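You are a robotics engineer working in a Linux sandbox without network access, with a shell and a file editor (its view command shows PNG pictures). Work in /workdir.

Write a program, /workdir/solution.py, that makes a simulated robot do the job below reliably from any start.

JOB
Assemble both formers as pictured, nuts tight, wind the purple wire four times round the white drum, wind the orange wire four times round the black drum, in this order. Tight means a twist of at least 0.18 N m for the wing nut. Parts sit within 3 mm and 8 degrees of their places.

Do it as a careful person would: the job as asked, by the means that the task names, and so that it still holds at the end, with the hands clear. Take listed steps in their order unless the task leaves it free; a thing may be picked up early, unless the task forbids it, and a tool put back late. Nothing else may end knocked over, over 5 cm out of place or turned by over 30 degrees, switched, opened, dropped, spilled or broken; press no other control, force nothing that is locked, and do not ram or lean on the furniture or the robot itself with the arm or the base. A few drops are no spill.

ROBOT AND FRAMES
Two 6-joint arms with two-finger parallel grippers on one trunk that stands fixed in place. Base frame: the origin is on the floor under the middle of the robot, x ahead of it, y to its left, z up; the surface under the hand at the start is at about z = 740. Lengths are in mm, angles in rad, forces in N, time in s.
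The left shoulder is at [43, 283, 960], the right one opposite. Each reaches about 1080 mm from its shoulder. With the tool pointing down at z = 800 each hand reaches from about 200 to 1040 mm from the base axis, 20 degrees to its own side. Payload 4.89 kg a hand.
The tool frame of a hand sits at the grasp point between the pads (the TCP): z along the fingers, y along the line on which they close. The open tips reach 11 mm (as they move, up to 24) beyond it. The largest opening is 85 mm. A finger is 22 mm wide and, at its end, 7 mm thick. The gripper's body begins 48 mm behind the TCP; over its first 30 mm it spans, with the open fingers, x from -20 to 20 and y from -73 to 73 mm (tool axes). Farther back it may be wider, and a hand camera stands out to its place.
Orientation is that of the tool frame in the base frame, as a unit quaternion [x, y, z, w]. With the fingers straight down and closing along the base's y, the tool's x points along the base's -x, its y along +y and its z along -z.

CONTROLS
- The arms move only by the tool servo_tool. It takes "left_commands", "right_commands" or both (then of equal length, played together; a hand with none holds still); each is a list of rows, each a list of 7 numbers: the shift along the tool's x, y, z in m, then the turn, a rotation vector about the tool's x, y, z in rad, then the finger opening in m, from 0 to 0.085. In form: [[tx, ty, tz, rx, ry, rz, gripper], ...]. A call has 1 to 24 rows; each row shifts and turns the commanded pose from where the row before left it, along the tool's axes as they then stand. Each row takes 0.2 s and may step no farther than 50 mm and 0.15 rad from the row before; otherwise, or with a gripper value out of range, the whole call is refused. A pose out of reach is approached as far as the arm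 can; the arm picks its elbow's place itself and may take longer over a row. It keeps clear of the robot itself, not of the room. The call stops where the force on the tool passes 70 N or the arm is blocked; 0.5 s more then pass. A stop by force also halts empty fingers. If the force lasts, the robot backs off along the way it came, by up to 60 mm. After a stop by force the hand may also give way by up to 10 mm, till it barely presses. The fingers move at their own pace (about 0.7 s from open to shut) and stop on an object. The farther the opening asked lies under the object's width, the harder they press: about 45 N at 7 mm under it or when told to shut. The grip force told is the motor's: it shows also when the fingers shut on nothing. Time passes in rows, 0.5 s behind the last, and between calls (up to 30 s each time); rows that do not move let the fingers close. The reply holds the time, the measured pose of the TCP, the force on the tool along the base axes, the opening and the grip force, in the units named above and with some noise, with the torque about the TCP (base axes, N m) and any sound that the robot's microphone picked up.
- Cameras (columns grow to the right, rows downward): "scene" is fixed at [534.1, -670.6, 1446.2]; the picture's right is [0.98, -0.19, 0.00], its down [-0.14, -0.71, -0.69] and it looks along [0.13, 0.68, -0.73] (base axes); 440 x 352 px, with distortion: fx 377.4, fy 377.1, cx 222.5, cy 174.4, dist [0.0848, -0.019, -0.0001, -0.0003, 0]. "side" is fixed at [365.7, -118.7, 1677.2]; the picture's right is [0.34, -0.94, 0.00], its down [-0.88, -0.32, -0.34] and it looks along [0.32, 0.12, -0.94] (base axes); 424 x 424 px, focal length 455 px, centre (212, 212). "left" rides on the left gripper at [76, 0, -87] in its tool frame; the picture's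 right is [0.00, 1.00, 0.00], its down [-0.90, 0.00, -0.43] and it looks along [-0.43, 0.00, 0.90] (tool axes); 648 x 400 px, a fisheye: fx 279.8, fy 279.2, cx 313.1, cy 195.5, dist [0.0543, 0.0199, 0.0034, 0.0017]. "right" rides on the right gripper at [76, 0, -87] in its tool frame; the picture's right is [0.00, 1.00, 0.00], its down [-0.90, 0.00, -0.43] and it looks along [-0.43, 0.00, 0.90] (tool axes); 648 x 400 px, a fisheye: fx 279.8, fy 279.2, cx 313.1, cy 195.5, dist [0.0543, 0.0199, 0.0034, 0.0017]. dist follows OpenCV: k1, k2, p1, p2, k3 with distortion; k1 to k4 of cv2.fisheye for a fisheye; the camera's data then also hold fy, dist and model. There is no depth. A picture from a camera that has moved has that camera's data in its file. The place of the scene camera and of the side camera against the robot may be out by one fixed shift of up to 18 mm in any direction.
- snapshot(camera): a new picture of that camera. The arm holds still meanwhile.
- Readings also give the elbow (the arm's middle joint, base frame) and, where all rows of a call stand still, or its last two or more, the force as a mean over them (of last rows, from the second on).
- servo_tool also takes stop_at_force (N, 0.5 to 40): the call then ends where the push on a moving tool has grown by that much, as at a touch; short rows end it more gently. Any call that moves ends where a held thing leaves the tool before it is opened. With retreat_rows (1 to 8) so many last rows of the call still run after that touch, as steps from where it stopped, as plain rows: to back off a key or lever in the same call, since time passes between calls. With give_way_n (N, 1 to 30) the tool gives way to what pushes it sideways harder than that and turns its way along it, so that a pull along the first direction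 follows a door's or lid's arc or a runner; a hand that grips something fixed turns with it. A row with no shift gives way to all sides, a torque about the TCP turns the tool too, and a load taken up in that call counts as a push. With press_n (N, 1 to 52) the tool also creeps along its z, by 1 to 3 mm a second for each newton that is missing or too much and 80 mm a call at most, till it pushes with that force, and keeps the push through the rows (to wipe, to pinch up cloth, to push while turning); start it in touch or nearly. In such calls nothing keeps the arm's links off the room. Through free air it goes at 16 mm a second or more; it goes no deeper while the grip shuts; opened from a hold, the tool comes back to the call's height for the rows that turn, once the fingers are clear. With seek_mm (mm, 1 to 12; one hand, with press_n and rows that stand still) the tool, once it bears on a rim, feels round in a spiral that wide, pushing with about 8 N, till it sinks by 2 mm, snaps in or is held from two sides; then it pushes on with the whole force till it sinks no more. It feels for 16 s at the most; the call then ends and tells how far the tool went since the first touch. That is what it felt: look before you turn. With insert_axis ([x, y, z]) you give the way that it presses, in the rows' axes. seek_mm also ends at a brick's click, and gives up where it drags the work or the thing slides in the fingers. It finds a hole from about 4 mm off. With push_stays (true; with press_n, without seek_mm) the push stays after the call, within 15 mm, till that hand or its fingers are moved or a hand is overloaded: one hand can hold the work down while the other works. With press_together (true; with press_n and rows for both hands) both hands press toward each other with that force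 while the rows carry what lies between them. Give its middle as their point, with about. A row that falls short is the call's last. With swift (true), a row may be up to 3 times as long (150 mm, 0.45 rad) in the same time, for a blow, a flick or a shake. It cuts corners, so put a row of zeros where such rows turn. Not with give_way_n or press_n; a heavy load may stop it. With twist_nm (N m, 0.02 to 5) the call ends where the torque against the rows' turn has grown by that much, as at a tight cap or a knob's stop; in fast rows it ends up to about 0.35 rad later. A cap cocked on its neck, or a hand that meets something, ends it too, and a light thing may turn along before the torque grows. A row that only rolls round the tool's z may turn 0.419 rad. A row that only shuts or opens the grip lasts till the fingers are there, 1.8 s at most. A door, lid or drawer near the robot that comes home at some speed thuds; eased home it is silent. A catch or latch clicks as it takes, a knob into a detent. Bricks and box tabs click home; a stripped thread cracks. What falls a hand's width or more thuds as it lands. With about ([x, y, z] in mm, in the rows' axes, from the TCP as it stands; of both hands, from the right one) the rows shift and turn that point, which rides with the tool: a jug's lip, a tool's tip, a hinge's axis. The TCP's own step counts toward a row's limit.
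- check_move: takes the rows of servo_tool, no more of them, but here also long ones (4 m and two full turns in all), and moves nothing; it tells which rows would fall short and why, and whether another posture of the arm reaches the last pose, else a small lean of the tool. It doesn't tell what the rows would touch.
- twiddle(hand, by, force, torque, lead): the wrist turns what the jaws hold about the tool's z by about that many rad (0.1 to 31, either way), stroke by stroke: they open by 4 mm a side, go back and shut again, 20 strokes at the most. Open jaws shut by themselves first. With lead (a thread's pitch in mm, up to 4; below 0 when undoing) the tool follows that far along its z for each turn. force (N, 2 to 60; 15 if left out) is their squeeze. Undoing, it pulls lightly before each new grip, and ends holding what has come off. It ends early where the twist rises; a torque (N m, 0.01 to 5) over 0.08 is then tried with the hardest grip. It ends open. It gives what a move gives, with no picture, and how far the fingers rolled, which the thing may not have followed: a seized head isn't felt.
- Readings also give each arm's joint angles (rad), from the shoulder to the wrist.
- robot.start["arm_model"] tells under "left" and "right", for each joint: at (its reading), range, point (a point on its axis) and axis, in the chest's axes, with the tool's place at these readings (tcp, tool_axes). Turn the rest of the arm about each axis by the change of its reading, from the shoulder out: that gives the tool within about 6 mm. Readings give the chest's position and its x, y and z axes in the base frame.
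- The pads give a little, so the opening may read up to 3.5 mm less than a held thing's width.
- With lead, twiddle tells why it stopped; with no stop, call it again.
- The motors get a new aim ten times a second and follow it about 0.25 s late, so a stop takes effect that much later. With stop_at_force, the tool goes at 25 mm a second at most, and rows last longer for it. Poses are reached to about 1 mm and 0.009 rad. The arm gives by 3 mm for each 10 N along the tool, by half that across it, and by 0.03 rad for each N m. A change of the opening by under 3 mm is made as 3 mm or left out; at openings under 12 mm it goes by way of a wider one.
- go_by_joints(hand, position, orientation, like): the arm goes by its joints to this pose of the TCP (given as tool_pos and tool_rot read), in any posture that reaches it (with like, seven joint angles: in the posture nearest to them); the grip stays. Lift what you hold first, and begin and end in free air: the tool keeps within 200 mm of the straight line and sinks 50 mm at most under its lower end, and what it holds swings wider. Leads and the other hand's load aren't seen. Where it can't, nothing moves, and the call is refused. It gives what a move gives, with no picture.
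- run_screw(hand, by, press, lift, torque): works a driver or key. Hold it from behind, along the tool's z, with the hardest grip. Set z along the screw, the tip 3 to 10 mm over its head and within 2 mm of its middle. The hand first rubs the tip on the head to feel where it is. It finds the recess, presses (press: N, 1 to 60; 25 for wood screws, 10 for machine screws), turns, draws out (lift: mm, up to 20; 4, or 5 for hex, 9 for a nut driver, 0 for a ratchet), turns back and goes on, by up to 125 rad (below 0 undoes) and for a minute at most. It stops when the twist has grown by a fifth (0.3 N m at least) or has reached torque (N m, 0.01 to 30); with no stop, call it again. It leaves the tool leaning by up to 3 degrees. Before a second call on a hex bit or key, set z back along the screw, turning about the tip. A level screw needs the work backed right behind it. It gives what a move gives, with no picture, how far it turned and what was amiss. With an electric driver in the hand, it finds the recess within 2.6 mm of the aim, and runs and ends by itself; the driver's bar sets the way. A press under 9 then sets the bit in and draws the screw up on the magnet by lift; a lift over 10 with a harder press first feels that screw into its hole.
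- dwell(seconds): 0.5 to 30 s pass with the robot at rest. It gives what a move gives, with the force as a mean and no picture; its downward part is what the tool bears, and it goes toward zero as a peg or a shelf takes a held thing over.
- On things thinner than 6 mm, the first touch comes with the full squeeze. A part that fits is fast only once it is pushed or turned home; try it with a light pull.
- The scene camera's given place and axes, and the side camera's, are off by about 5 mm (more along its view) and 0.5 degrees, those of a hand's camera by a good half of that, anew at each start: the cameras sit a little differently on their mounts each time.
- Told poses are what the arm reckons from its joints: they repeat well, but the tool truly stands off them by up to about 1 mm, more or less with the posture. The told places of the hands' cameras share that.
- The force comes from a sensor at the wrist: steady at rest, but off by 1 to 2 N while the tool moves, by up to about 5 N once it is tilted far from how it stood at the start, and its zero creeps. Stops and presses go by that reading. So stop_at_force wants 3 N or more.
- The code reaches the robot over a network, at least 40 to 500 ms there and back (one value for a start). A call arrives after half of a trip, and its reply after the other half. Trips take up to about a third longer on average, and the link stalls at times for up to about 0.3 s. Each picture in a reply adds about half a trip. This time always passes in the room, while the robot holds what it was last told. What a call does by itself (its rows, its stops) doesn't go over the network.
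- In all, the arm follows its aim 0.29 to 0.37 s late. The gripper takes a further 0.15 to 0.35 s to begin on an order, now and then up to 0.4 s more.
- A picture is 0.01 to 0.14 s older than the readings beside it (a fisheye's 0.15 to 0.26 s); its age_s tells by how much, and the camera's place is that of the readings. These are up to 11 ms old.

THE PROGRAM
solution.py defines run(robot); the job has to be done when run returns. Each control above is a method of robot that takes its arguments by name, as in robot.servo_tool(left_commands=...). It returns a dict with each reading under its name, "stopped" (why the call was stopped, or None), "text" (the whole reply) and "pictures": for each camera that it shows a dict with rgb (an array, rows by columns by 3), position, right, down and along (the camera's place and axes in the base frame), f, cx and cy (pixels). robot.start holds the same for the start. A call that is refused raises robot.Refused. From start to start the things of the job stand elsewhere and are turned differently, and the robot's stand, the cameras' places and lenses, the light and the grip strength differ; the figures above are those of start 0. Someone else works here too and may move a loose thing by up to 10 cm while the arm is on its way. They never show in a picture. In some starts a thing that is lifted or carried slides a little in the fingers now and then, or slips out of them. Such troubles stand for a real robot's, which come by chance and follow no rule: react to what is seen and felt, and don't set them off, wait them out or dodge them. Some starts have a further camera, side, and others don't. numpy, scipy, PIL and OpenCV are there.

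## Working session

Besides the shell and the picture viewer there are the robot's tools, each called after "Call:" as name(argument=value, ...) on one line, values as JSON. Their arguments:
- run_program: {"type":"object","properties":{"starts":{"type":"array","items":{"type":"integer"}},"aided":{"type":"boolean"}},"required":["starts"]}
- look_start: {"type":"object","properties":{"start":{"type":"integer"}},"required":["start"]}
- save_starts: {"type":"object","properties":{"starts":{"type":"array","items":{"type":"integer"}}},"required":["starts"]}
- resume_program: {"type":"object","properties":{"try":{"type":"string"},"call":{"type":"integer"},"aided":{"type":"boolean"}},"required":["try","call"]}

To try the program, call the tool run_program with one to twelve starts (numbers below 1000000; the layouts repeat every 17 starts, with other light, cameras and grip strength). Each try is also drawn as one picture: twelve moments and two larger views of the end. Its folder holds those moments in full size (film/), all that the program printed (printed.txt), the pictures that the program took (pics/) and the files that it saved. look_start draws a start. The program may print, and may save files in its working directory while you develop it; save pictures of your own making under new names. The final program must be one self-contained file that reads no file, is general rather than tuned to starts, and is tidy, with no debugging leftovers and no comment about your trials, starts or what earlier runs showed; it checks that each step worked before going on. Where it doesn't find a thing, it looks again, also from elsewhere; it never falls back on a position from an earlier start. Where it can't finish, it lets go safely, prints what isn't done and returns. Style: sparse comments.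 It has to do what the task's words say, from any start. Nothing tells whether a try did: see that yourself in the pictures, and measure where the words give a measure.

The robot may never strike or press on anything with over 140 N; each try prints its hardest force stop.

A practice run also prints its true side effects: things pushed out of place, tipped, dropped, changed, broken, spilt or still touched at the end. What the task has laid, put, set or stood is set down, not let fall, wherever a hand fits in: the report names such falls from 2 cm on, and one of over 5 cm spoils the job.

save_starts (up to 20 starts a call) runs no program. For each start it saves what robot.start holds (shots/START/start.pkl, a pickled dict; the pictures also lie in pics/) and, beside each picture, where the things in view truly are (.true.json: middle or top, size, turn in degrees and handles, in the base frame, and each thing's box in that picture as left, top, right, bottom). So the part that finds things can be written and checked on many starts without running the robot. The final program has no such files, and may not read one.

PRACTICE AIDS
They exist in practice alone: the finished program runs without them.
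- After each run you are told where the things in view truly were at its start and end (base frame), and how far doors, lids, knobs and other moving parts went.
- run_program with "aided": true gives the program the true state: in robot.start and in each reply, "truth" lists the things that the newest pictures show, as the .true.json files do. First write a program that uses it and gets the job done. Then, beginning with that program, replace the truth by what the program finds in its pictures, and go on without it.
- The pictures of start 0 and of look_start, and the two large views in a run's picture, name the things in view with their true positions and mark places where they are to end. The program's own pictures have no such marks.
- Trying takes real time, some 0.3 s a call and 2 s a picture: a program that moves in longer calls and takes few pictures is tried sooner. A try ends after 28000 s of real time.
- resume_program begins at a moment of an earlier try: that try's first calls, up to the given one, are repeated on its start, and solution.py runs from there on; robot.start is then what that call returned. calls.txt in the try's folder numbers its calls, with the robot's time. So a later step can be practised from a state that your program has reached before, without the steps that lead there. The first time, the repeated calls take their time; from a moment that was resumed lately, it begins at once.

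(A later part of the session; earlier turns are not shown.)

```bash
cd /workdir && cat src/job.py
```

```text
def hand_points(opening):
    """Points on the fingers, the gripper's body and its camera, in the tool frame."""
    g, tip = opening / 2, tip_reach(opening)
    depths = np.concatenate([np.arange(0, 48, 6.0), np.arange(48, 130, 10.0)])
    half_x = np.interp(depths, [0, 30, 38, 90, 130], [11, 11, 20, 22, 40])
    half_y = np.interp(depths, [0, 19, 36, 44, 60, 85], [g + 7.5, g + 14, g + 18, g + 32, g + 38, 74])
    points = [(x, s * y, tip - d) for d, hx, hy in zip(depths, half_x, half_y) for x in (-hx, 0, hx) for s in (-1, 1)
              for y in ((g, hy) if d < 65 else (0, hy / 2, hy))]
    points += [(x, y, z) for x, z in ((40, -70), (70, -68), (98, -80), (98, -115)) for y in (-25, 0, 25)]
    return np.array(points, float)


@dataclass(eq=False)
class Part:
    kind: Kind
    pose: np.ndarray


@dataclass(eq=False)
class Former:
    """end is +1 or -1: the end of the plate at which its post stands."""
    name: str
    end: float
    drum: Kind
    wire: str
    colour: tuple
    mounted: list


@dataclass(eq=False)
class Grasp:
    arm: Arm
    hover: np.ndarray
    pos: np.ndarray
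    yaw: float
    lean: np.ndarray
    opening: float
    width: float
    direct: bool


class Hold:
    """How a part sits in a hand."""

    def __init__(self, arm, kind, pose):
        self.arm, self.kind = arm, kind
        self.offset, self.turn = (arm.pos - pose[:3]) @ axes_of(pose), axes_of(pose).T @ arm.rot

    def pose(self):
        axes = self.arm.rot @ self.turn.T
        yaw = np.arctan2(axes[1, 0] - axes[0, 1], axes[0, 0] + axes[1, 1])
        tilt = Rotation.from_matrix(about_z(-yaw) @ axes).as_rotvec()
        return np.array([*(self.arm.pos - axes @ self.offset), yaw, *tilt[:2]])

    def tool(self, foot, yaw):
        """The tool's position, yaw and lean with the part upright at that place."""
        pos = foot + about_z(yaw) @ self.offset
        return (pos, *self.arm.split(pos, about_z(yaw) @ self.turn))


class Bench:
    """What is known of the things on the table, and the ways to learn it."""

    def __init__(self, robot):
        self.arms = [Arm(robot, 'left'), Arm(robot, 'right')]
        self.formers = [Former('large', 1, WHITE, 'purple', PURPLE, []), Former('small', -1, BLACK, 'orange', ORANGE, [])]
        self.plates, self.parts = {}, []
        self.table, self.leaflet = 740.0, 2000.0

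    @property
    def floor(self):
        return self.table + TRAVEL

    @property
    def plate(self):
        return self.plates[self.arms[0]]

    def post(self, former, plate=None):
        plate = self.plate if plate is None else plate
        return plate[:3] + former.end * POST_OFFSET * heading(plate[3] + PI / 2)

    def hands(self, former):
        """The arm on the former's side, and the other."""
        return self.arms[::1 if self.post(former)[1] > self.plate[1] else -1]

    def ground(self, points):
        x, y = np.moveaxis(np.abs((points - self.plate[:3]) @ about_z(self.plate[3]))[..., :2], -1, 0)
        level = np.where((x < PLATE_HALF[0]) & (y < PLATE_HALF[1]), PLATE_TOP, 0.0)
        return self.table + np.where(np.hypot(x, y - POST_OFFSET) < FLANGE_RADIUS, FLANGE_TOP, level)

    def clearance(self, points, but=None, plate=True):
        """The least distance from points to the things on the table."""
        discs = []
        for former in self.formers:
            heights = [(FLANGE_RADIUS, FLANGE_TOP), (9, STUD_TOP)]
            heights += [(43 if kind is STAR else 27, kind.seat + kind.height) for kind in former.mounted]
            discs += [(*self.post(former)[:2], radius, self.table + top) for radius, top in heights]
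        for part in self.parts:
            if part is not but:
                discs += [(*(part.pose[:3] + about_z(part.pose[3]) @ (x, y, 0))[:2], radius, part.pose[2] + part.kind.height)
                          for x, y, radius in part.kind.discs]
        discs = np.array(discs)
        beside = np.linalg.norm(points[:, None, :2] - discs[:, :2], axis=2) - discs[:, 2]
        least = np.maximum(beside, points[:, 2:] - discs[:, 3]).min()
        if plate:
            local = (points - self.plate[:3]) @ about_z(self.plate[3])
            least = min(least, (np.abs(local) - [*PLATE_HALF, PLATE_TOP]).max(1).min())
        return min(least, (self.leaflet + 0.5 * (points[:, 2] - self.table) - points[:, 0]).min())

    def room(self, pos, yaw, lean, opening, **options):
        return self.clearance(pos + hand_points(opening) @ attitude(yaw, lean).T, **options)

    def park(self, arm):
        home = np.array([430.0, 430.0 * arm.side, self.table + 280])
        if np.linalg.norm(arm.pos - home) > 10:
            arm.travel(home, 0.0, (0, 0), self.floor)

    def bring(self, arm, pos, yaw, lean, opening=None):
        """Takes a hand to a pose over the things, with the other out of its way."""
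        self.park(self.arms[arm is self.arms[0]])
        arm.travel(pos, yaw, lean, self.floor, opening)

    def looks(self, arm, aims):
        """Pictures for those aims (target, distance, yaw, lean) that the arm can take."""
        views = []
        for target, *rest in aims:
            pose = arm.viewpoint(at(target, self.table), *rest)
            if pose is not None:
                self.bring(arm, *pose, 85.0)
                views.append(arm.look())
        return views

    def wide_aims(self, arm):
        middle = self.plates[arm][:2]
        return [(middle + (x, y * arm.side), 360, 0.0) for x, y in ((130, 140), (-80, 110))]

    def calibrate(self, arm):
        """Finds the plate, and from several views of it how the hand's camera sits on its mount."""
        views, plate = [], None
        for x, y in ((680, 80), (800, 250), (560, 200), (800, -50)):
            views += self.looks(arm, [((x, y * arm.side), 430, 0.0)])
            plate = find_plate(views, self.table)
            if plate is not None:
                break
        else:
            raise Trouble('the plate was not found')
        self.plates[arm] = plate
        near = plate[:2] + (0, 75 * arm.side)
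        pan = arm.pan(near)
        aims = [(near, distance, pan + turn, tilt * heading(pan + turn)[:2])
                for turn, tilt, distance in ((0, 0, 240), (-1.9, -0.3, 270), (-0.6, 0.4, 240), (1.0, -0.3, 270), (2.4, 0.2, 240))]
        views += self.looks(arm, self.wide_aims(arm) + aims)
        plate, share, error = fit(views, red, plate_outline, plate, np.array([20, 20, 3, 0.1, 0, 0]), (9, 5, 3, 1.5, 1), np.zeros(6))
        if share < 0.5:
            raise Trouble('the plate was not seen well enough')
        colours, seen = views[0].sample(plan(plate, (150, 330), 5.0, plate[2]))
        self.plates[arm], arm.camera_error, arm.table_colour = plate, error, np.median(colours[seen], 0)
        for view in views:
            view.correct(error)
            view.balance(arm.table_colour)
        return views

    def survey(self):
        views = [view for arm in self.arms for view in self.calibrate(arm)]
        self.table = np.mean([plate[2] for plate in self.plates.values()])
        self.leaflet = find_leaflet(views, self.plate)
        self.parts = self.scan(views, self.plate[:2] + (30, 0), (260, 480), 0.45)

    def search(self):
        """Takes stock of the loose parts anew, from more places."""
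        views = []
        for arm in sorted(self.arms, key=lambda arm: arm.pos[2]):
            middle = self.plates[arm][:2]
            views += self.looks(arm, self.wide_aims(arm) + [(middle + (x, 300 * arm.side), 360, 0.0) for x in (-80, 130)]
                                + [(middle, 300, arm.pan(middle))])
        self.parts = self.scan(views, self.plate[:2] + (30, 0), (260, 560), 0.42)

    def scan(self, views, centre, half, least):
        parts = []
        for kind in KINDS:
            loose = sum(kind not in former.mounted and kind in (former.drum, STAR, NUT) for former in self.formers)
            if loose:
                grid = plan(centre, half, kind.cell, self.table)
                grid[..., 2] = self.ground(grid)
                poses = [pose for pose in find_parts(views, kind, grid, least)
                         if min(np.linalg.norm((pose[:3] - self.post(former))[:2]) for former in self.formers) > 18]
                parts += [Part(kind, pose) for pose in poses[:loose]]
        return parts

    def look_closely(self, arm, part):
        """Updates the part and its neighbours from one picture; False if the part is not in it."""
        fresh, stale = self.scan([arm.look()], part.pose, (135, 135), 0.65), list(self.parts)
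        pairs = [(np.linalg.norm((new.pose - old.pose)[:2]), new, old) for new in fresh for old in stale if new.kind is old.kind]
        for distance, new, old in sorted(pairs, key=lambda pair: pair[0]):
            if distance < 130 and new in fresh and old in stale:
                old.pose = new.pose
                fresh.remove(new)
                stale.remove(old)
        self.parts += fresh
        return part not in stale


class Assembly:
    """Puts the parts on the posts."""

    def __init__(self, bench):
        self.bench, self.hold = bench, None

    def grasps(self, part, former, arms):
        """The ways to take a part, with their costs. A direct grasp also serves to mount it."""
        bench, kind = self.bench, part.kind
        foot = part.pose[:3]
        for arm in arms:
            pan = arm.pan(foot)
            mounts = arm.reaches(at(bench.post(former), bench.floor + 15), arm.pan(bench.post(former)))
            for k in range(0, 24, 1 if kind is former.drum else 6):
                yaw = pan + wrap(part.pose[3] + k * PI / 12 - pan)
                across = kind is NUT and k % 12 == 6
                width = 40.0 if across else kind.width
                for tilt in kind.lean * np.linspace(-1, 1, 9):
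                    lean = tilt * heading(yaw)[:2]
                    tip = tip_reach(width)
                    rise = 11.5 if across else max(kind.grip_height - tip, 1.0 + 11 * np.sin(abs(tilt)))
                    pos = foot + rise * UP - tip * attitude(yaw, lean)[:, 2]
                    hover = arm.above(pos, bench.floor, yaw, lean)
                    if hover is None or not arm.reaches(pos + 25 * UP, yaw, lean):
                        continue
                    direct = mounts and tilt == 0 and k % 6 == 0 and not across
                    way = (pos, (pos + 25 * UP + hover) / 2)
                    for margin in (kind.opening - kind.width, 7.0):
                        room = min(bench.room(p, yaw, lean, width + margin, but=part, plate=foot[2] < bench.table + 4) for p in way)
                        cost = (-min(room, 5) + 0.3 * abs(yaw - pan) + 10 * abs(tilt) + 0.7 * (margin == 7) + 3 * (not direct)
                                + 1.5 * (arm is not bench.hands(former)[0]) * direct)
                        if room > 1:
                            yield cost, Grasp(arm, hover, pos, yaw, lean, width + margin, width, direct)

    def best_grasp(self, part, former, arms):
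        options = list(self.grasps(part, former, arms))
        if not options:
            raise Trouble('no hand can take the %s' % part.kind.name)
        return min(options, key=lambda option: option[0])[1]

    def choose(self, kind, former):
        bench = self.bench
        if not any(part.kind is kind for part in bench.parts):
            bench.search()
        parts = [part for part in bench.parts if part.kind is kind]
        if not parts:
            raise Trouble('no %s was found standing on the table' % kind.name)
        side = bench.hands(former)[0].side
        return max(parts, key=lambda part: side * part.pose[1] + 500 * (part.pose[2] > bench.table + 4))

    def take(self, part, former):
        bench = self.bench
        for _ in range(4):
            grasp, before = self.best_grasp(part, former, bench.arms), part.pose
            arm = grasp.arm
            bench.bring(arm, grasp.hover, grasp.yaw, grasp.lean, 85.0)
            if not bench.look_closely(arm, part):
                bench.parts.remove(part)
                raise Trouble('the %s is not where it was' % part.kind.name)
            if np.linalg.norm((part.pose - before)[:2]) < 8:
                break
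        grasp = self.best_grasp(part, former, [arm])
        arm.move(grasp.hover, grasp.yaw, grasp.lean, grasp.opening, within=1.5)
        way = [(pos, grasp.yaw, grasp.lean) for pos in (grasp.pos + 25 * UP, grasp.pos)]
        if not arm.follow(way, 6.0, stop_at_force=5):
            raise Trouble('the fingers met something on their way to the %s' % part.kind.name)
        if np.linalg.norm(arm.pos - grasp.pos) > 1.2:
            arm.move(grasp.pos, grasp.yaw, grasp.lean, within=1.0)
        arm.grip(grasp.width - SQUEEZE)
        if abs(arm.gap - grasp.width) > 3.5:
            arm.grip(grasp.opening)
            raise Trouble('the %s was not gripped well' % part.kind.name)
        bench.parts.remove(part)
        self.hold = Hold(arm, part.kind, part.pose)
        arm.rise(bench.floor)
        return grasp

    def look_in_hand(self):
        """Measures how the part sits in the fingers, and gives the picture."""
        arm, kind = self.hold.arm, self.hold.kind
        view, expected = arm.look(), self.hold.pose()
        found = find_parts([view], kind, plan(expected, (60, 60), kind.cell, expected[2]), 0.0, check_tone=False)
        starts = [expected] + [np.array([*pose[:3], expected[3] + wrap(pose[3] - expected[3], kind.period), *expected[4:]])
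                               for pose in found[:1]]
        fits = [refine([view], kind, pose, (3, 2, 1, 0.7), (4, 4, 4, 0.1, 0.15, 0.15)) for pose in starts]
        pose, share = max(fits, key=lambda item: item[1])
        if abs(pose[2] - expected[2]) < 1.5 and np.hypot(*(pose - expected)[4:]) < 0.04:
            pose[[2, 4, 5]] = expected[[2, 4, 5]]
            pose = refine([view], kind, pose, (1.5, 0.7))[0]
        if share > 0.4:
            self.hold = Hold(arm, kind, pose)
        return view

    def best_stand(self, feet, yaws, opening, prefer=0.0):
        """Of the places and yaws given, the handiest for the held part: its foot and its yaw."""
        bench, hold, options = self.bench, self.hold, []
        arm = hold.arm
        for rank, foot in enumerate(feet):
            for part_yaw in yaws:
                pos, yaw, lean = hold.tool(foot, part_yaw)
                if arm.reaches(pos, yaw, lean) and arm.reaches(at(pos, bench.floor), yaw, lean):
                    room = bench.room(pos, yaw, lean, opening, plate=False)
                    options.append((-min(room, 6) + abs(yaw - arm.pan(pos) - prefer) + 0.2 * rank, foot, part_yaw))
        if not options:
            raise Trouble('the %s hand cannot bring the %s there' % (arm.name, hold.kind.name))
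        return min(options, key=lambda option: option[0])[1:]

    def let_go(self, opening):
        arm, self.hold = self.hold.arm, None
        arm.grip(opening)
        arm.rise(self.bench.floor)

    def set_down(self, taker):
        """Stands the held part on the free middle of the plate, within the taker's reach."""
        bench, arm, kind = self.bench, self.hold.arm, self.hold.kind
        plate, opening = bench.plates[arm], min(arm.gap + 14, 85.0)
        spots = [(0, 0), (-14, 8), (-20, 16), (-30, 16), (-100, 0), (-100, 60), (-100, -60), (-140, 0), (110, 0), (110, 90)]
        feet = [plate[:3] + (x, y * taker.side, 0) for x, y in spots]
        feet = [at(foot, bench.ground(foot)) for foot in feet]
        size = max(np.hypot(x, y) + radius for x, y, radius in kind.discs)
        rim = circle(0, 0, size, 2, 0, 8.0)[:, :3]
        feet = [foot for foot in feet if taker.reaches(at(foot, bench.floor + 10), taker.pan(foot))
                and bench.clearance(foot + rim, plate=foot[2] < bench.table + 4) > 2]
        foot, yaw = self.best_stand(feet, plate[3] + np.arange(12) * PI / 6, opening)
        pos, *bearing = self.hold.tool(foot, yaw)
        arm.travel(at(pos, bench.floor), *bearing, bench.floor)
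        self.look_in_hand()
        pos, *bearing = self.hold.tool(foot, yaw)
        arm.move(at(pos, bench.floor), *bearing)
        arm.lower(pos[2] + 10)
        arm.lower(pos[2] - 12, force=3.0, step=2.0)
        bench.parts.append(Part(kind, np.array([*foot, yaw, 0, 0])))
        self.let_go(opening)

    def over_post(self, former, yaw):
        """Centres the held part just over the stud, and gives the post's place as this hand sees it."""
        bench, arm = self.bench, self.hold.arm
        plate = bench.plates[arm]
        above = (STUD_TOP + 8) * UP
        arm.travel(*self.hold.tool(bench.post(former, plate) + above, yaw), bench.floor)
        view = self.look_in_hand()
        seen, share, _ = fit([view], red, plate_outline, plate, np.array([2, 2, 0, 0.002, 0, 0]), (2.5, 1.5, 1))
        post = bench.post(former, seen if share > 0.4 and np.linalg.norm(seen - plate) < 3 else plate)
        arm.move(*self.hold.tool(post + above, yaw), within=0.9)
        return post

    def slide_on(self, z):
        """Lowers the held part until its foot is at z, feeling for the hole where it bears on the post."""
        arm = self.hold.arm
        goal = z + arm.pos[2] - self.hold.pose()[2]
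        for _ in range(3):
            arm.lower(goal - 4, step=4.0)
            if arm.pos[2] < goal + 2.5:
                return True
            bearing = arm.pos[2]
            arm.play(arm.still(3), press_n=10, seek_mm=3, insert_axis=list(-UP @ arm.rot))
            if arm.pos[2] > bearing - 4:
                break
        return arm.pos[2] < goal + 6.5

    def put_on(self, former):
        bench, kind = self.bench, self.hold.kind
        plate = bench.plates[self.hold.arm]
        yaws = plate[3] + (np.arange(24) * PI / 12 if kind is NUT else np.arange(4) * PI / 2)
        yaw = self.best_stand([bench.post(former) + kind.seat * UP], yaws, kind.opening, PI / 2 * (kind is NUT))[1]
        for nudge in (0.0, 0.03, -0.03):
            post = self.over_post(former, yaw + nudge)
            if self.slide_on(post[2] + (NUT_START if kind is NUT else kind.seat)):
                break
        else:
            raise Trouble('the %s would not go on the post' % kind.name)
        if kind is NUT:
            self.screw(self.hold.arm, post)
        self.let_go(50.0 if kind is NUT else kind.opening)

    def start_thread(self, arm):
        """Half a turn under a light push. Gives the stud's axis, and whether a light pull shows the thread has caught."""
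        before, down = arm.pos, -UP @ arm.rot
        rows = [[*(down * (PITCH / 2 + 1.2) / 24000), *(down * PI / 24), arm.opening / 1000]] * 24
        arm.play(rows, about=[(self.hold.pose()[:3] - arm.pos) @ arm.rot[:, 0], 0, 0])
        axis, height = (before + arm.pos) / 2, arm.pos[2]
        caught = not arm.lower(height + 5, force=6.0, step=2.5)
        if not caught:
            arm.lower(height - 3, force=4.0, step=2.5)
        return axis, caught

    def regrip(self, arm, axis, foot, yaw):
        arm.opening = 50.0
        arm.play(arm.still(1) + arm.roll(arm.yaw - yaw, 0.4))
        arm.move(at(axis, foot + 28.5), yaw, (0, 0), within=1.2)
        zero = arm.twist
        arm.grip(NUT.width - SQUEEZE)
        if abs(arm.gap - NUT.width) > 3.5:
            arm.grip(50.0)
            raise Trouble('the nut was not found on the stud')
        self.hold = Hold(arm, NUT, np.array([*at(axis, foot), yaw, 0, 0]))
        return zero

    def stroke(self, arm, zero, pace):
        """Half a turn of the nut, in small steps once it bears; True if it is tight."""
        end, torque = arm.yaw - PI, 0.0
        while arm.yaw > end + 0.05 or (torque > 0.12 and arm.yaw > end - 1.0):
            if torque > 0.12 or not arm.play(arm.roll(arm.yaw - end, pace), twist_nm=0.14):
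                arm.play(arm.roll(0.09, pace) + arm.still(3))
            torque = arm.twist - zero
            if torque > TIGHT:
                return True
        return False

    def screw(self, arm, post):
        start = arm.yaw
        for _ in range(4):
            axis, caught = self.start_thread(arm)
            if caught:
                break
            self.regrip(arm, axis, post[2] + NUT_START, start)
        else:
            raise Trouble('the nut did not catch on the thread')
        for half_turns in range(1, 18):
            free = max(NUT_START - NUT.seat - half_turns * PITCH / 2, 0.0)
            zero = self.regrip(arm, axis, post[2] + NUT.seat + free, start)
            if self.stroke(arm, zero, 0.4 if free > 1.5 else 0.14):
                return
        raise Trouble('the nut did not get tight')

    def confirm(self, arm, kind, former):
        """Checks in a picture that the part sits on its seat."""
        view = arm.look()
        plate = self.bench.plates[arm]
        pose = np.array([*self.bench.post(former, plate) + kind.seat * UP, plate[3], 0, 0])
        if kind is NUT:
            pose[3] = wing_yaw([view], pose)
        seen, share = refine([view], kind, pose, (2.5, 1.5, 1), (1, 1, 3, 0.1, 0, 0))
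        if share < 0.4 or np.abs((seen - pose)[:3]).max() > 4.5:
            raise Trouble('the %s is not seen on its seat' % kind.name)

    def mount(self, kind, former):
        for _ in range(10):
            try:
                grasp = self.take(self.choose(kind, former), former)
                if not grasp.direct:
                    self.set_down(self.bench.hands(former)[0])
                    continue
                self.put_on(former)
                self.confirm(grasp.arm, kind, former)
                former.mounted.append(kind)
                return
            except Trouble as trouble:
                print('Trying again:', trouble)
                self.recover(former)
        raise Trouble('the %s could not be put on the %s former' % (kind.name, former.name))

    def recover(self, former):
        """Leaves both hands empty and above the things."""
        for arm in self.bench.arms:
            arm.rest()
            arm.rise(self.bench.floor)
        try:
            if self.hold is not None and self.hold.arm.gap > self.hold.arm.opening + 2.5:
                self.set_down(self.bench.hands(former)[0])
        except Trouble as trouble:
            print('Trying again:', trouble)
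        self.hold = None


NUT_START, PITCH, TIGHT, SQUEEZE = 75.0, 1.25, 0.4, 6.0


class Winding:
    """Winds one wire. The far hand lifts it by its finger tips and offers the end to the near hand, which carries it round."""

    def __init__(self, bench, former):
        self.bench, self.former = bench, former
        self.winder, self.helper = bench.hands(former)
        self.side = self.winder.side
        self.post = bench.post(former, bench.plates[self.winder])
        self.meeting = self.post + (-153, -60 * self.side, 85)

    def line_near(self, view, centre, half):
        lines = wire_ends(view, self.former.colour, plan(centre, half, 1.0, self.bench.table + 1))
        return min(lines, key=lambda line: np.linalg.norm((line[0] - centre)[:2]), default=None)

    def find_end(self):
        for x, y, distance in ((-60, 80, 380), (-130, 0, 300), (0, 200, 400)):
            for view in self.bench.looks(self.winder, [(self.post[:2] + (x, y * self.side), distance, 0.0)]):
                line = self.line_near(view, self.post + (-130, 0, 0), (260, 400))
                if line is not None:
                    return line
        raise Trouble('no end of the %s wire was found' % self.former.wire)

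    def pinch_pose(self, arm, line):
        way = line[32] - line[20]
        pan = arm.pan(line[26])
        return at(line[26], self.bench.table + 28), pan + wrap(np.arctan2(way[1], way[0]) - pan)

    def pinch(self, arm, line):
        """Takes the wire off the table, 52 mm from its end."""
        bench = self.bench
        for _ in range(3):
            pos, yaw = self.pinch_pose(arm, line)
            bench.bring(arm, at(pos, bench.table + 110), yaw, (0, 0), 85.0)
            before, line = line, self.line_near(arm.look(), line[0], (170, 170))
            if line is None:
                raise Trouble('the end of the %s wire is not where it was' % self.former.wire)
            if np.linalg.norm(line[0] - before[0]) < 10:
                break
        pos, yaw = self.pinch_pose(arm, line)
        arm.move(pos + 14 * UP, yaw, (0, 0), 14.0, within=1.0)
        if not arm.lower(pos[2] + 2) or arm.lower(pos[2] - 9, force=3.0, step=1.0):
            raise Trouble('the table was not felt where the wire lies')
        arm.follow([(arm.pos - 1.5 * UP, arm.yaw, arm.lean)])
        arm.grip(0.0)

    def draw_closer(self, line):
        """The near hand drags the end to where the far hand reaches it."""
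        arm = self.winder
        self.pinch(arm, line)
        shift = -45 * heading(arm.yaw)
        arm.follow([(arm.pos + 3 * UP, arm.yaw, arm.lean), (arm.pos + 3 * UP + shift, arm.yaw, arm.lean)], 10.0)
        arm.grip(20.0)

    def hand_over(self, line):
        bench, winder, helper, side = self.bench, self.winder, self.helper, self.side
        self.pinch(helper, line)
        yaw = -rad(68) * side
        way, lean = heading(yaw), rad(62) * heading(yaw)[:2]
        halfway = self.post + (-135, -5 * side, 50), (2 * helper.yaw + yaw) / 3, (0, 0)
        helper.follow([halfway, (self.meeting + 23 * UP, yaw, (0, 0))], 20.0)
        helper.look()
        winder.move(self.meeting - 210 * way + 80 * UP, yaw, 0.8 * lean, 30.0, within=10.0)
        winder.move(self.meeting - 100 * way + 10 * UP, yaw, lean)
        winder.look()
        winder.move(self.meeting - 42 * way + 4 * UP, yaw, lean, within=1.5)
        winder.look()
        winder.grip(0.0)
        helper.grip(25.0)
        helper.move(helper.pos + 80 * UP)
        bench.park(helper)
        winder.look()

    def orbit(self, turn, radius, height):
        return self.post + radius * heading(PI + 2 * PI * turn * self.side) + height * UP

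    def carry_round(self):
        arm, yaw = self.winder, -rad(20) * self.side
        far = self.post + at(100 * arm.outward(self.post), 64)
        lean = next((tilt * arm.outward(self.post) for tilt in np.arange(0, 0.4, 0.04)
                     if arm.reaches(far, yaw, tilt * arm.outward(self.post))), None)
        arm.follow([(self.post + (-123, -50 * self.side, 110), yaw, lean), (self.orbit(0.055, 104, 64), yaw, lean)], 30.0)
        arm.move(self.orbit(0.055, 104, 64), yaw, lean)
        arm.look()
        turns = np.arange(0.055, LAST_TURN + 0.01, 1 / 32)
        poses = [(self.orbit(t, np.interp(t, [0, 0.3, 3.9, 4.2], [104, 96, 96, 86]), 64), yaw, lean) for t in turns]
        rows = arm.rows_through(poses, 42.0)
        for i in range(0, len(rows), 8):
            if not arm.play(rows[i:i + 8]) or np.linalg.norm(arm.force) > 35:
                raise Trouble('the %s wire caught on something' % self.former.wire)
            if i % 32 == 8:
                arm.look()
        arm.look()
        arm.move(arm.pos - 22 * UP)
        arm.grip(30.0)
        arm.rise(self.bench.floor)

    def run(self):
        for _ in range(4):
            line = self.find_end()
            if self.helper.reaches(*self.pinch_pose(self.helper, line)) and self.helper.reaches(
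                    at(line[26], self.bench.table + 110), self.pinch_pose(self.helper, line)[1]):
                break
            self.draw_closer(line)
        self.hand_over(line)
        self.carry_round()
        pan = self.winder.pan(self.post)
        self.bench.looks(self.winder, [(self.post[:2], 260, pan + a, 0.5 * heading(pan + a)[:2]) for a in (-1.0, 0.8)])


LAST_TURN = 4.31


def run(robot):
    bench = Bench(robot)
    assembly = Assembly(bench)
    steps = [('finding the parts', bench.survey)]
    for kinds in ((WHITE, BLACK), (STAR, STAR), (NUT, NUT)):
        steps += [('the %s of the %s former' % (kind.name, former.name), partial(assembly.mount, kind, former))
                  for kind, former in zip(kinds, bench.formers)]
    steps += [('winding the %s wire' % former.wire, lambda former=former: Winding(bench, former).run()) for former in bench.formers]
    for index, (name, step) in enumerate(steps):
        try:
            step()
        except (Trouble, robot.Refused) as trouble:
            print('Stopped:', trouble)
            print('Not done:', '; '.join(name for name, _ in steps[index:]))
            break
    for arm in bench.arms:
        bench.park(arm)
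```

```bash
cd /workdir && cat src/vision.py
```

```text
def polygon(corners, z, sign, spacing=1.5, margin=1.0, closed=True):
    """Edge points of an anticlockwise outline: x, y, z, outward normal, and +1 where the inside is brighter."""
    corners, rows = np.array(corners, float), []
    for a, b in list(zip(corners, np.roll(corners, -1, 0)))[:None if closed else -1]:
        length = np.linalg.norm(b - a)
        way = (b - a) / length
        for s in np.linspace(margin, length - margin, max(2, int(length / spacing))):
            rows.append([*(a + s * way), z, way[1], -way[0], 0, sign])
    return np.array(rows)


def box(x, y, half_x, half_y):
    return [(x - half_x, y - half_y), (x + half_x, y - half_y), (x + half_x, y + half_y), (x - half_x, y + half_y)]


def circle(x, y, radius, z, sign, spacing=1.5):
    angles = np.linspace(0, 2 * PI, 4 * int(np.ceil(PI * radius / 2 / spacing)), endpoint=False)
    return np.array([[x + radius * c, y + radius * s, z, c, s, 0, sign] for c, s in zip(np.cos(angles), np.sin(angles))])


def repeated(edges, times):
    turns = [about_z(2 * PI * k / times).T for k in range(times)]
    return np.vstack([np.hstack([edges[:, :3] @ t, edges[:, 3:6] @ t, edges[:, 6:]]) for t in turns])


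def axes_of(pose):
    """A pose is a position, a yaw, and tilts about the part's own x and y."""
    return about_z(pose[3]) @ Rotation.from_rotvec([pose[4], pose[5], 0]).as_matrix()


def placed(edges, pose):
    axes = axes_of(pose)
    return np.hstack([pose[:3] + edges[:, :3] @ axes.T, edges[:, 3:6] @ axes.T, edges[:, 6:]])


def faces(view, edges):
    """Which edges have their wall turned to the camera."""
    return ((view.place - edges[:, :3]) * edges[:, 3:6]).sum(1) > 0


def plan(centre, half, step, z):
    """A level grid of points whose rows run along x and whose columns run along y."""
    x, y = (c + step * np.arange(-int(h / step), int(h / step) + 1) for c, h in zip(centre, half))
    return np.dstack([*np.meshgrid(x, y, indexing='ij'), np.full((len(x), len(y)), float(z))])


def slopes(views, channel, grid, floor):
    """Direction fields of the edges on a plan, and its mean brightness, over the views that show each cell."""
    total, weight = np.zeros((5,) + grid.shape[:2], np.float32), np.full(grid.shape[:2], 1e-3, np.float32)
    for view in views:
        values, seen = view.sample(grid, channel(view))
        u, v = np.gradient(cv2.GaussianBlur(values, (0, 0), 0.8))
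        size = np.hypot(u, v) + floor
        u, v = u / size, v / size
        way = view.place - grid
        trust = cv2.erode(seen.astype(np.float32), np.ones((5, 5))) * (300 * way[..., 2] / (way**2).sum(2))**2
        total += trust * np.array([u, v, u * u - v * v, 2 * u * v, values])
        weight += trust
    return total / weight


def match(fields, edges, step, yaws):
    """At each cell of a plan: how well the edges agree with the fields, and at which yaw."""
    n = int(np.hypot(edges[:, 0], edges[:, 1]).max() / step) + 2
    best, turn = np.full(fields[0].shape, -1.0), np.zeros(fields[0].shape)
    for yaw in yaws:
        x, y, _, nx, ny, _, sign = placed(edges, np.array([0, 0, 0, yaw, 0, 0])).T
        cells = (np.round(x / step).astype(int) + n, np.round(y / step).astype(int) + n)
        either, score = sign == 0, 0
        for field, weight in zip(fields, (-sign * nx, -sign * ny, either * (nx * nx - ny * ny), either * 2 * nx * ny)):
            if weight.any():
                kernel = np.zeros((2 * n + 1, 2 * n + 1), np.float32)
                np.add.at(kernel, cells, weight / len(edges))
                score = score + cv2.filter2D(field, -1, kernel, borderType=cv2.BORDER_CONSTANT)
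        turn[score > best] = yaw
        best = np.maximum(best, score)
    return best, turn


def find_edges(view, image, edges, reach):
    """For each edge point: whether a step in brightness lies near it, its pixel, and the picture's direction across it."""
    points, normals, signs = edges[:, :3], edges[:, 3:6], edges[:, 6:]
    pixels = view.project(points)
    along = view.project(points + 0.1 * np.cross(UP, normals)) - pixels
    across = along[:, ::-1] * [1, -1] / np.linalg.norm(along, axis=1, keepdims=True)
    scale = ((view.project(points + 0.1 * normals) - pixels) * across).sum(1) / 0.1
    across *= np.sign(scale)[:, None]
    reach = np.maximum(reach * np.abs(scale), 1.2)
    offsets = 0.5 * np.arange(-int(2 * reach.max()) - 2, int(2 * reach.max()) + 3)
    line = (pixels[:, None] + offsets[:, None] * across[:, None]).astype(np.float32)
    profile = cv2.remap(image, line, None, cv2.INTER_CUBIC)
    slope = ndimage.gaussian_filter1d(profile, 1.6, axis=1, order=1, mode='nearest')
    slope = np.where(signs == 0, np.abs(slope), -signs * slope)
    near = np.abs(offsets) <= reach[:, None]
    k, rows = np.argmax(np.where(near, slope, -np.inf), 1), np.arange(len(edges))
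    a, b, c = slope[rows, k - 1], slope[rows, k], slope[rows, k + 1]
    seen = ((cv2.remap(view.clear, line, None, cv2.INTER_NEAREST) > 0) | ~near).all(1)
    good = seen & (b >= a) & (b > c) & (b > 0.4 + 0.01 * profile[rows, k])
    shift = offsets[k] + 0.25 * (a - c) / np.where(good, a - 2 * b + c, 1)
    return good, pixels + shift[:, None] * across, across, seen


def fit(views, channel, outline, pose, spread, reaches, camera=None):
    """Fits a pose, and on request the camera's error, to the edges of outline(view, pose) in the views.

    Gives the pose, the share of the visible edge that was confirmed, and the camera's error."""
    start = np.concatenate([pose, [0.0], np.zeros(6) if camera is None else camera])
    prior = np.concatenate([pose, np.zeros(7)])
    spread = np.concatenate([spread, [0.5], np.zeros(6) if camera is None else CAMERA_SPREAD])
    free, state = spread > 0, start.copy()

    def misfit(values):
        state[free] = values
        errors = []
        for view, edges, pixels, across in found:
            if camera is not None:
                view.correct(state[7:])
            miss = ((view.project(placed(edges, state)[:, :3]) - pixels) * across).sum(1)
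            errors.append((miss + state[6] * edges[:, 6]) / 0.4)
        errors = np.concatenate(errors)
        return np.concatenate([errors / (1 + errors**2 / softness**2)**0.375, 2 * (values - prior[free]) / spread[free]])

    for reach in reaches:
        found, visible, softness = [], 0, 1 + reach
        for view in views:
            edges = outline(view, state[:6])
            good, pixels, across, seen = find_edges(view, channel(view), placed(edges, state), reach)
            found.append((view, edges[good], pixels[good], across[good]))
            visible += seen.sum()
        errors = misfit(least_squares(misfit, state[free], x_scale=spread[free], max_nfev=12).x)[:-free.sum()]
    return state[:6], (np.abs(errors) < 1.6).sum() / max(visible, 0.4 * len(edges)), state[7:]


CAMERA_SPREAD = np.array([3.0, 3.0, 3.0, 0.006, 0.006, 0.006])
POST_OFFSET, PLATE_HALF, FLANGE_RADIUS = 110.0, (58.4, 175.7), 49.3
PLATE_RIM = polygon(box(0, 0, *PLATE_HALF), 7.1, -1, 5.0, 4.0)
FLANGES = np.vstack([circle(0, s * POST_OFFSET, FLANGE_RADIUS, 13.8, 1, 3.0) for s in (-1, 1)])
MARKS = np.vstack([circle(0, -POST_OFFSET, 26.85, 14.3, -1, 2.0)]
                  + [polygon(box(-40.1, s * 29.75, 8.1, 22.15), 8.2, 1, 2.0, 2.0) for s in (-1, 1)])


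def plate_outline(view, pose):
    rim = PLATE_RIM.copy()
    rim[faces(view, placed(rim, pose)), 2] = 0.9
    return np.vstack([rim, FLANGES[~faces(view, placed(FLANGES, pose))], MARKS])


def find_plate(views, table):
    """The rough pose of the plate, with the large former on its +y side, or None."""
    grid = plan((750, 0), (380, 520), 3.0, table + PLATE_TOP)
    fields = slopes(views, lambda view: np.log((view.rgb[..., 0] + 8) / (view.rgb[..., 1] + 8)), grid, 0.02)
    score, turn = match(fields, np.vstack([PLATE_RIM, FLANGES]), 3.0, rad(np.arange(-90, 90, 3)))
    cell = np.unravel_index(score.argmax(), score.shape)
    pose = np.array([*grid[cell][:2], table, turn[cell], 0, 0])
    discs = [slopes(views, grey, placed(circle(0, s * POST_OFFSET, 20, FLANGE_TOP, 0), pose)[:, :3].reshape(4, -1, 3), 1)[4].mean()
             for s in (1, -1)]
    pose[3] += PI * (discs[0] < discs[1])
    return pose if score[cell] > 0.3 else None


def grey(view):
    return view.tone.mean(2)


def red(view):
    return view.tone[..., 0].copy()


def yellow(view):
    return 60 + 0.5 * (view.tone[..., 0] + view.tone[..., 1]) - view.tone[..., 2]


def drum_edges(radius, sign, slot_half):
    rim = circle(0, 0, radius, 45, sign)
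    slot = polygon([(radius - 1, slot_half[1]), (12.1, slot_half[0]), (12.1, -slot_half[0]), (radius - 1, -slot_half[1])],
                   45, sign, 1.2, closed=False)
    slots = repeated(slot * [1, 1, 1, 1, 1, 1, -1], 4)
    return np.vstack([rim[np.abs(rim[:, :2]).min(1) > 4.5], slots, polygon(box(0, 0, 6.4, 6.4), 45, -1, 0.8, 1.2)])


@dataclass(eq=False)
class Kind:
    """A kind of part. Heights count from its foot; tones are the limits of its face's brightness, the table's being 100."""
    name: str
    height: float
    face: float
    period: float
    edges: np.ndarray
    channel: object
    tones: tuple
    cell: float
    discs: list
    width: float
    opening: float
    grip_height: float
    lean: float
    seat: float


RING = circle(0, 0, 9.15, 11, 1, 1.0)
NUT_EDGES = np.vstack([circle(0, 0, 3.8, 11, -1, 0.7), RING[np.abs(RING[:, 1]) > 3.5],
                       repeated(polygon(box(16.3, 0, 3.3, 1.65), 20, 1, 1.0, 0.7), 2)])
STAR_EDGES = np.vstack([repeated(polygon([(16, 0), (34.6, 23.3), (23.3, 34.6), (0, 16)], 9, 1, closed=False), 4),
                        polygon(box(0, 0, 6.4, 6.4), 9, -1, 0.8, 1.2)])
WHITE = Kind('white drum', 45, 45, PI / 2, drum_edges(27.0, 1, (2.45, 2.95)), grey, (100, 400), 1.5,
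             discs=[(0, 0, 27)], width=53.5, opening=72, grip_height=43, lean=0.6, seat=14)
BLACK = Kind('black drum', 45, 45, PI / 2, drum_edges(20.9, 0, (3.1, 3.2)), grey, (0, 85), 1.5,
             discs=[(0, 0, 21)], width=41.5, opening=60, grip_height=44, lean=0.6, seat=14)
STAR = Kind('star', 9, 9, PI / 2, STAR_EDGES, yellow, (100, 400), 2.0,
            discs=[(0, 0, 21)] + [(x, y, 13) for x, y in box(0, 0, 22, 22)], width=48.5, opening=68, grip_height=22.3, lean=0.22, seat=59)
NUT = Kind('nut', 20, 11, PI, NUT_EDGES, grey, (40, 400), 1.0,
           discs=[(0, 0, 9.5), (-14, 0, 6), (14, 0, 6)], width=18, opening=32, grip_height=27, lean=0.45, seat=68)
KINDS = (WHITE, BLACK, STAR, NUT)


def refine(views, kind, pose, reaches=(3.0, 1.5, 1.0), spread=(5, 5, 0, 0.15, 0, 0)):
    """The fitted pose of a part, and the share of its edges that the views confirm."""
    return fit(views, kind.channel, lambda view, _: kind.edges, pose, np.array(spread, float), reaches)[:2]


def wing_yaw(views, pose):
    """The direction in which a nut's wing tips outshine what lies beside them."""
    yaws = np.arange(0, PI, rad(2))
    spots = np.array([(s * x, y, 20.0) for y in (0, -3.6, 3.6) for s in (-1, 1) for x in (14.5, 16.5, 18.5)])
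    grid = np.array([pose[:3] + spots @ about_z(yaw).T for yaw in yaws])
    contrast = 0 * yaws
    for view in views:
        values, seen = view.sample(grid, grey(view))
        values = np.log(values.clip(0) + 10).reshape(-1, 3, 2, 3).mean(3)
        contrast += ((values[:, 0] - values[:, 1:].max(1)) * seen.reshape(-1, 3, 2, 3)[:, 0].all(2)).mean(1)
    return yaws[contrast.argmax()]


def find_parts(views, kind, grid, least, check_tone=True):
    """The poses on a plan at which at least that share of a part's edges is confirmed, the surest first."""
    fields = slopes(views, lambda view: np.log(kind.channel(view).clip(0) + 10), grid + kind.face * UP, 0.025 * kind.cell)
    if kind is NUT:
        score, turn = match(fields, np.vstack([circle(0, 0, 3.8, 0, -1, 0.7), RING]), kind.cell, [0.0])
    else:
        score, turn = match(fields, kind.edges, kind.cell, np.arange(0, kind.period, rad(6)))
    if check_tone:
        ring = np.hypot(*np.meshgrid(*[np.arange(-12, 13) * kind.cell] * 2)) - (6.5 if kind is NUT else 11)
        ring = (np.abs(ring) < 1.5).astype(np.float32)
        tone = np.exp(cv2.filter2D(fields[4], -1, ring / ring.sum())) - 10
        score *= (kind.tones[0] < tone) & (tone < kind.tones[1])
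    peaks = np.argwhere((score > 0.3) & (score == ndimage.maximum_filter(score, int(30 / kind.cell))))
    found = []
    for cell in sorted(map(tuple, peaks), key=lambda c: -score[c])[:7]:
        pose = np.array([*grid[cell], turn[cell], 0, 0])
        near = [view for view in views if view.sample(pose[None, None, :3] + kind.face * UP)[1].all()]
        if kind is NUT:
            pose[3] = wing_yaw(near, pose)
        if near:
            pose, share = refine(near, kind, pose)
            if share >= least:
                found.append((share * score[cell], pose))
    return [pose for _, pose in sorted(found, key=lambda item: -item[0])]


def find_leaflet(views, plate):
    """The x of the leaflet's foot, which is far off if there is none."""
    grid = plan(plate[:2] + [270, 0], (190, 480), 3.0, plate[2])
    edge = cv2.blur(slopes(views, grey, grid, 3.0)[0], (80, 1)).max(1)
    return grid[edge > max(0.5, 0.8 * edge.max()), 0, 0].min(initial=2000.0) - 5


def wire_ridges(view, colour, grid):
    """How strongly each cell of a plan shows a thin line of that colour, and which cells are in view."""
    values, seen = view.sample(grid, np.log(view.tone + 10) @ np.array(colour, np.float32))
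    ground = cv2.morphologyEx(cv2.GaussianBlur(values, (0, 0), 1.5), cv2.MORPH_OPEN, np.ones((11, 11)))
    return cv2.GaussianBlur(values - ground, (0, 0), 1.0) * seen, seen


def wire_ends(view, colour, grid):
    """The wire's middle line from each end that is in view, as points 2 mm apart."""
    ridges, seen = wire_ridges(view, colour, grid)
    inside = ndimage.binary_erosion(seen, iterations=8)
    labels = ndimage.label(ridges > 0.07, np.ones((3, 3)))[0]
    lines = []
    for label in np.flatnonzero(np.bincount(labels.ravel())[1:] > 150) + 1:
        cells = (labels == label) & (ridges > 0.35 * np.percentile(ridges[labels == label], 90))
        points, weights = grid[cells], ridges[cells]
        tree = cKDTree(points)
        links = tree.sparse_distance_matrix(tree, 3.0).tocsr()
        way = dijkstra(links, indices=weights.argmax())
        for _ in range(2):
            end = np.where(np.isfinite(way), way, -1).argmax()
            way = dijkstra(links, indices=end)
            linked = np.isfinite(way)
            bins = (way[linked] / 2).astype(int)
            if bins.max() > 35 and linked.sum() < 18 * bins.max() and inside[cells][end]:
                mass = np.bincount(bins, weights[linked])
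                line = np.array([np.bincount(bins, (weights * c)[linked]) for c in points.T]).T[mass > 0]
                lines.append(line / mass[mass > 0, None])
    return lines


PURPLE, ORANGE = (0.4, -1.0, 0.6), (1.0, -0.35, -0.65)
```

```bash
cd /workdir && cat src/dev.py mk.py x1.py lg.sh sh.py dat.py
```

```text
# ---- development only ----
import pickle, time, traceback
_run, _shots, _now = run, [], [0.0]
_log = open('log.txt', 'w')
np.set_printoptions(precision=2, suppress=True, linewidth=200)


def _short(v):
    if isinstance(v, (Kind, Former, Arm)):
        return v.name
    if isinstance(v, Part):
        return '%s%s' % (v.kind.name, v.pose[:4])
    if isinstance(v, Grasp):
        return 'G(%s %s yaw %.2f lean %s open %.0f direct %s)' % (v.arm.name, v.pos, v.yaw, v.lean, v.opening, v.direct)
    if isinstance(v, np.ndarray):
        return str(v) if v.size < 8 else 'arr%s%s' % (v.shape, v[0])
    if isinstance(v, (list, tuple)):
        return '[' + ', '.join(_short(x) for x in v[:8]) + ']'
    if isinstance(v, float):
        return '%.2f' % v
    if isinstance(v, View):
        return 'view'
    return str(v)[:60]


_stack = []


def _trace(owner, *names):
    for name in names:
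        f = owner[name] if isinstance(owner, dict) else getattr(owner, name, None)
        if f is None:
            continue

        def g(*a, _f=f, _n=name, **k):
            pad = '  ' * len(_stack)
            print('%6.1f %s> %s(%s)' % (_now[0], pad, _n, ', '.join(_short(x) for x in a[0 if isinstance(owner, dict) else 1:])), file=_log, flush=True)
            _stack.append(_n)
            try:
                r = _f(*a, **k)
            except Exception as e:
                print('%6.1f %s! %s: %r' % (_now[0], pad, _n, e), file=_log, flush=True)
                raise
            finally:
                _stack.pop()
            if r is not None:
                print('%6.1f %s< %s = %s' % (_now[0], pad, _n, _short(r)), file=_log, flush=True)
            return r
        if isinstance(owner, dict):
            owner[name] = g
        else:
            setattr(owner, name, g)


for _c in (Bench, Assembly, Winding):
    _trace(_c, *[n for n, f in vars(_c).items() if callable(f) and not n.startswith('__')
                 and n not in ('post', 'hands', 'ground', 'clearance', 'room', 'park', 'bring', 'grasps', 'wide_aims', 'orbit', 'turn', 'pinch_pose', 'looks', 'reachable')])
_look, _refine = Arm.look, refine


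def _looked(arm):
    view = _look(arm)
    view.tag, view.arm, view.time, view.truth = '/'.join(_stack), arm.name, _now[0], _truth[0]
    d = {k: v for k, v in vars(view).items() if k not in ('tone', 'clear')}
    d.update(rgb=view.rgb.astype(np.uint8), table_colour=arm.table_colour, error=arm.camera_error, post=[b.post(f, b.plates[arm]) for b in _benches if arm in b.plates for f in b.formers])
    _shots.append(d)
    print('%6.1f        picture %d' % (_now[0], len(_shots) - 1), file=_log, flush=True)
    return view


def refine(views, kind, pose, *a, **k):
    r = _refine(views, kind, pose, *a, **k)
    if _stack and _stack[-1] in ('look_in_hand', 'confirm', 'seated'):
        print('              fit', kind.name, 'from', pose, 'by', r[0] - pose, 'share %.2f' % r[1], file=_log, flush=True)
    return r


Arm.look = _looked
_truth, _benches, _init = [None], [], Bench.__init__


def _made(self, robot):
    _benches.append(self)
    _init(self, robot)


Bench.__init__ = _made


class _Spy:
    def __init__(self, robot):
        self._r, self.start, self.Refused, self._n = robot, robot.start, robot.Refused, 0

    def __getattr__(self, name):
        def call(**k):
            r = getattr(self._r, name)(**k)
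            self._n += 1
            _truth[0] = r.get('truth', _truth[0])
            if 'time_s' in r and name != 'snapshot':
                _now[0] = r['time_s']
                hands = [h for h in ('left', 'right') if h + '_commands' in k or k.get('hand') == h] or [_last[0]]
                _last[0] = hands[0]
                for h in hands:
                    opts = {a: b for a, b in k.items() if not a.endswith('commands') and a not in ('insert_axis', 'seconds')}
                    print('%6.1f          #%d %s %s%s %s -> %s gap %.1f F %s tz %.2f %s %s' % (
                        _now[0], self._n, h[0], name[:5], len(k.get(h + '_commands', ())) or '', opts or '', np.array(r[h + '_tool_pos']), r[h + '_finger_gap'],
                        np.array(r[h + '_force']), r[h + '_ft_torque'][2], (r.get('stopped') or '')[:70], ' '.join(l for l in r['text'].split('\n') if 'reach' in l or 'heard' in l or 'sound' in l)[:260]), file=_log, flush=True)
            return r
        return call


_last = ['left']


def _resume(known, done):
    def survey(self):
        for arm in self.arms:
            self.plates[arm], arm.camera_error, arm.table_colour = map(np.array, known[arm.name])
            arm.opening = arm.gap if arm.gap > 1 else 0.0
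        self.table = np.mean([plate[2] for plate in self.plates.values()])
        self.leaflet = self.plate[0] + 225
    mount, count, wind = Assembly.mount, [0], Winding.run

    def skip(self, kind, former):
        count[0] += 1
        if count[0] > done:
            return mount(self, kind, former)
        former.mounted.append(kind)

    def skip_wind(self):
        count[0] += 1
        if count[0] > done:
            wind(self)
    Bench.survey, Assembly.mount, Winding.run = survey, skip, skip_wind


def run(robot):
    try:
        _run(_Spy(robot))
    except Exception:
        traceback.print_exc()
    print('ended at %.0f s' % _now[0])
    pickle.dump(_shots, open('shots.pkl', 'wb'))
    _log.close()
"""mk.py [final | nowind | RUN DONE]"""
import sys,pickle,numpy as np,subprocess
a=sys.argv[1:]
s=''.join(open('src/%s.py'%n).read() for n in ('core','vision','job'))
if a[:1]!=['final']:
    s+=open('src/dev.py').read()
    if a[:1]==['nowind']: s+='\nWinding.run = lambda self: None\n'
    elif a:
        S=pickle.load(open('runs/%s/shots.pkl'%a[0],'rb')); known={}
        for arm in ('left','right'):
            d=[d for d in S if d['arm']==arm][-1]; p,q=d['post']
            known[arm]=[[*map(float,(p+q)/2),float(np.arctan2(*(p-q)[1::-1])-np.pi/2),0,0],d['error'].tolist(),d['table_colour'].tolist()]
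        s+='\n_resume(%r, %s)\n'%(known,a[1])
        if a[2:]: s+=open(a[2]).read()
open('solution.py','w').write(s); compile(s,'s','exec')


def _side_view(bench, arm, post, a, d=190, tilt=1.0):
    pose = arm.viewpoint(post + 35 * UP, d, a, tilt * heading(a)[:2])
    arm.move(at(pose[0], 980), pose[1], 0.5 * pose[2], 85.0, within=10); arm.move(*pose, 85.0, within=5)
    arm.look()


def _run(robot):
    bench = Bench(robot); bench.survey()
    w = Winding(bench, bench.formers[0]); arm = w.winder
    _side_view(bench, w.helper, w.post, 2.5, 200, 0.9)
    yaw = -rad(20)
    turns = np.arange(0.055, LAST_TURN + 0.01, 1 / 32)
    poses = [(w.orbit(t, np.interp(t, [0, 0.3, 3.9, 4.2], [104, 96, 96, 86]), 64), yaw, np.zeros(2)) for t in turns]
    rows = arm.rows_through(poses, 42.0)
    arm.play(arm.rows_through(poses[88:79:-1], 42.0))
    w.helper.look()
    w.helper.move(w.helper.pos + (60, -80, 80))
    for i in range(80, len(rows), 2):
        if not arm.play(rows[i:i + 2]) or np.linalg.norm(arm.force) > 45:
            break
        if i in (96, 112):
            w.helper.look()
    w.helper.look()
#!/bin/sh
# compact log: steps, troubles, stops
grep -E '> (mount|set_down|put_on|search|recover|run|pinch|hand_over|carry_round|draw_closer)|< (take|scan|choose)|!|left the tool|passed its' runs/$1/log.txt | cut -c1-${2:-170}
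import sys,pickle,numpy as np,cv2
from PIL import Image
def load(run): return pickle.load(open('runs/%s/shots.pkl'%run,'rb'))
if __name__=='__main__':
    run,cols,scale=sys.argv[1],int(sys.argv[2]),float(sys.argv[3]); S=load(run); ims=[]
    for i in map(int,sys.argv[4:]):
        im=cv2.resize(S[i]['rgb'],None,fx=scale,fy=scale,interpolation=cv2.INTER_CUBIC)
        cv2.putText(im,'%d %s %s'%(i,S[i]['arm'][0],S[i]['tag'].split('/')[-1]),(4,18),0,0.6,(255,255,0),1); ims.append(im)
    while len(ims)%cols: ims.append(0*ims[0])
    Image.fromarray(np.vstack([np.hstack(ims[i:i+cols]) for i in range(0,len(ims),cols)])).save('v/a.png')
import pickle, glob, types, numpy as np, cv2
from geo import save
def source(*names):
    g={"__name__":"__main__"}
    exec(compile(''.join(open('src/%s.py'%n).read() for n in names),'sol','exec'),g); return g
def views(g,f):
    out=[]
    for d in pickle.load(open(f,'rb')):
        arm=types.SimpleNamespace(pos=d['pos'],rot=d['rot'],gap=d['gap'],camera_error=np.zeros(6),table_colour=np.full(3,125.))
        v=g['View'](d['pic'],arm); v.tag=d['tag']; v.arm=d['arm']; v.truth=d.get('truth'); out.append(v)
    return out
def show(v,mask=True):
    im=v.rgb.astype(np.uint8).copy()
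    if mask: cv2.drawContours(im,cv2.findContours(v.clear,cv2.RETR_LIST,cv2.CHAIN_APPROX_SIMPLE)[0],-1,(255,0,0),1)
    cv2.putText(im,v.arm[0]+' '+v.tag,(4,16),0,0.6,(255,255,0),1); return im
FS=sorted(glob.glob('runs/02[23]_start*/data.pkl'),key=lambda f:int(f.split('start')[1].split('/')[0]))
def num(f): return int(f.split('start')[1].split('/')[0])
def grid(c,hx,hy,res,z):
    x=np.arange(-hx,hx,res); y=np.arange(-hy,hy,res)
    P=np.zeros((len(x),len(y),3)); P[...,0]=c[0]-x[:,None]; P[...,1]=c[1]-y[None]; P[...,2]=z; return P
def u8(a): return np.clip(a,0,255).astype(np.uint8)
def target(v):
    name=v.tag[6:]; d=np.array([0,np.sin(0.0),0])
    c=[t for t in v.truth if t['name']==name]
    want=v.centre+[0,-70]
    return min(c,key=lambda t:np.linalg.norm(v.project(np.array(t['centre'],float))-want)) if c else None

def ready(g,f):
    cal=pickle.load(open('cal.pkl','rb')); V=views(g,f)
    for arm in ('left','right'):
        W=[v for v in V if v.arm==arm]; pose,err=cal[num(f),arm]
        c,ok=W[0].sample(g['plan'](pose,(150,330),5,740)); col=np.median(c[ok],0)
        for v in W: v.correct(err); v.balance(col); v.plate=pose
    return V

def shots(g,run):
    out=[]
    for d in pickle.load(open('runs/%s/shots.pkl'%run,'rb')):
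        v=g['View'].__new__(g['View']); v.__dict__.update(d); v.rgb=v.rgb.astype(np.float32)
        v.clear=v._clear_of_hand(); v.balance(d['table_colour']); out.append(v)
    for v in out:
        last=[w for w in out if w.arm==v.arm][-1]
        v.correct(last.error); v.balance(last.table_colour); v.post=last.post
    return out
```

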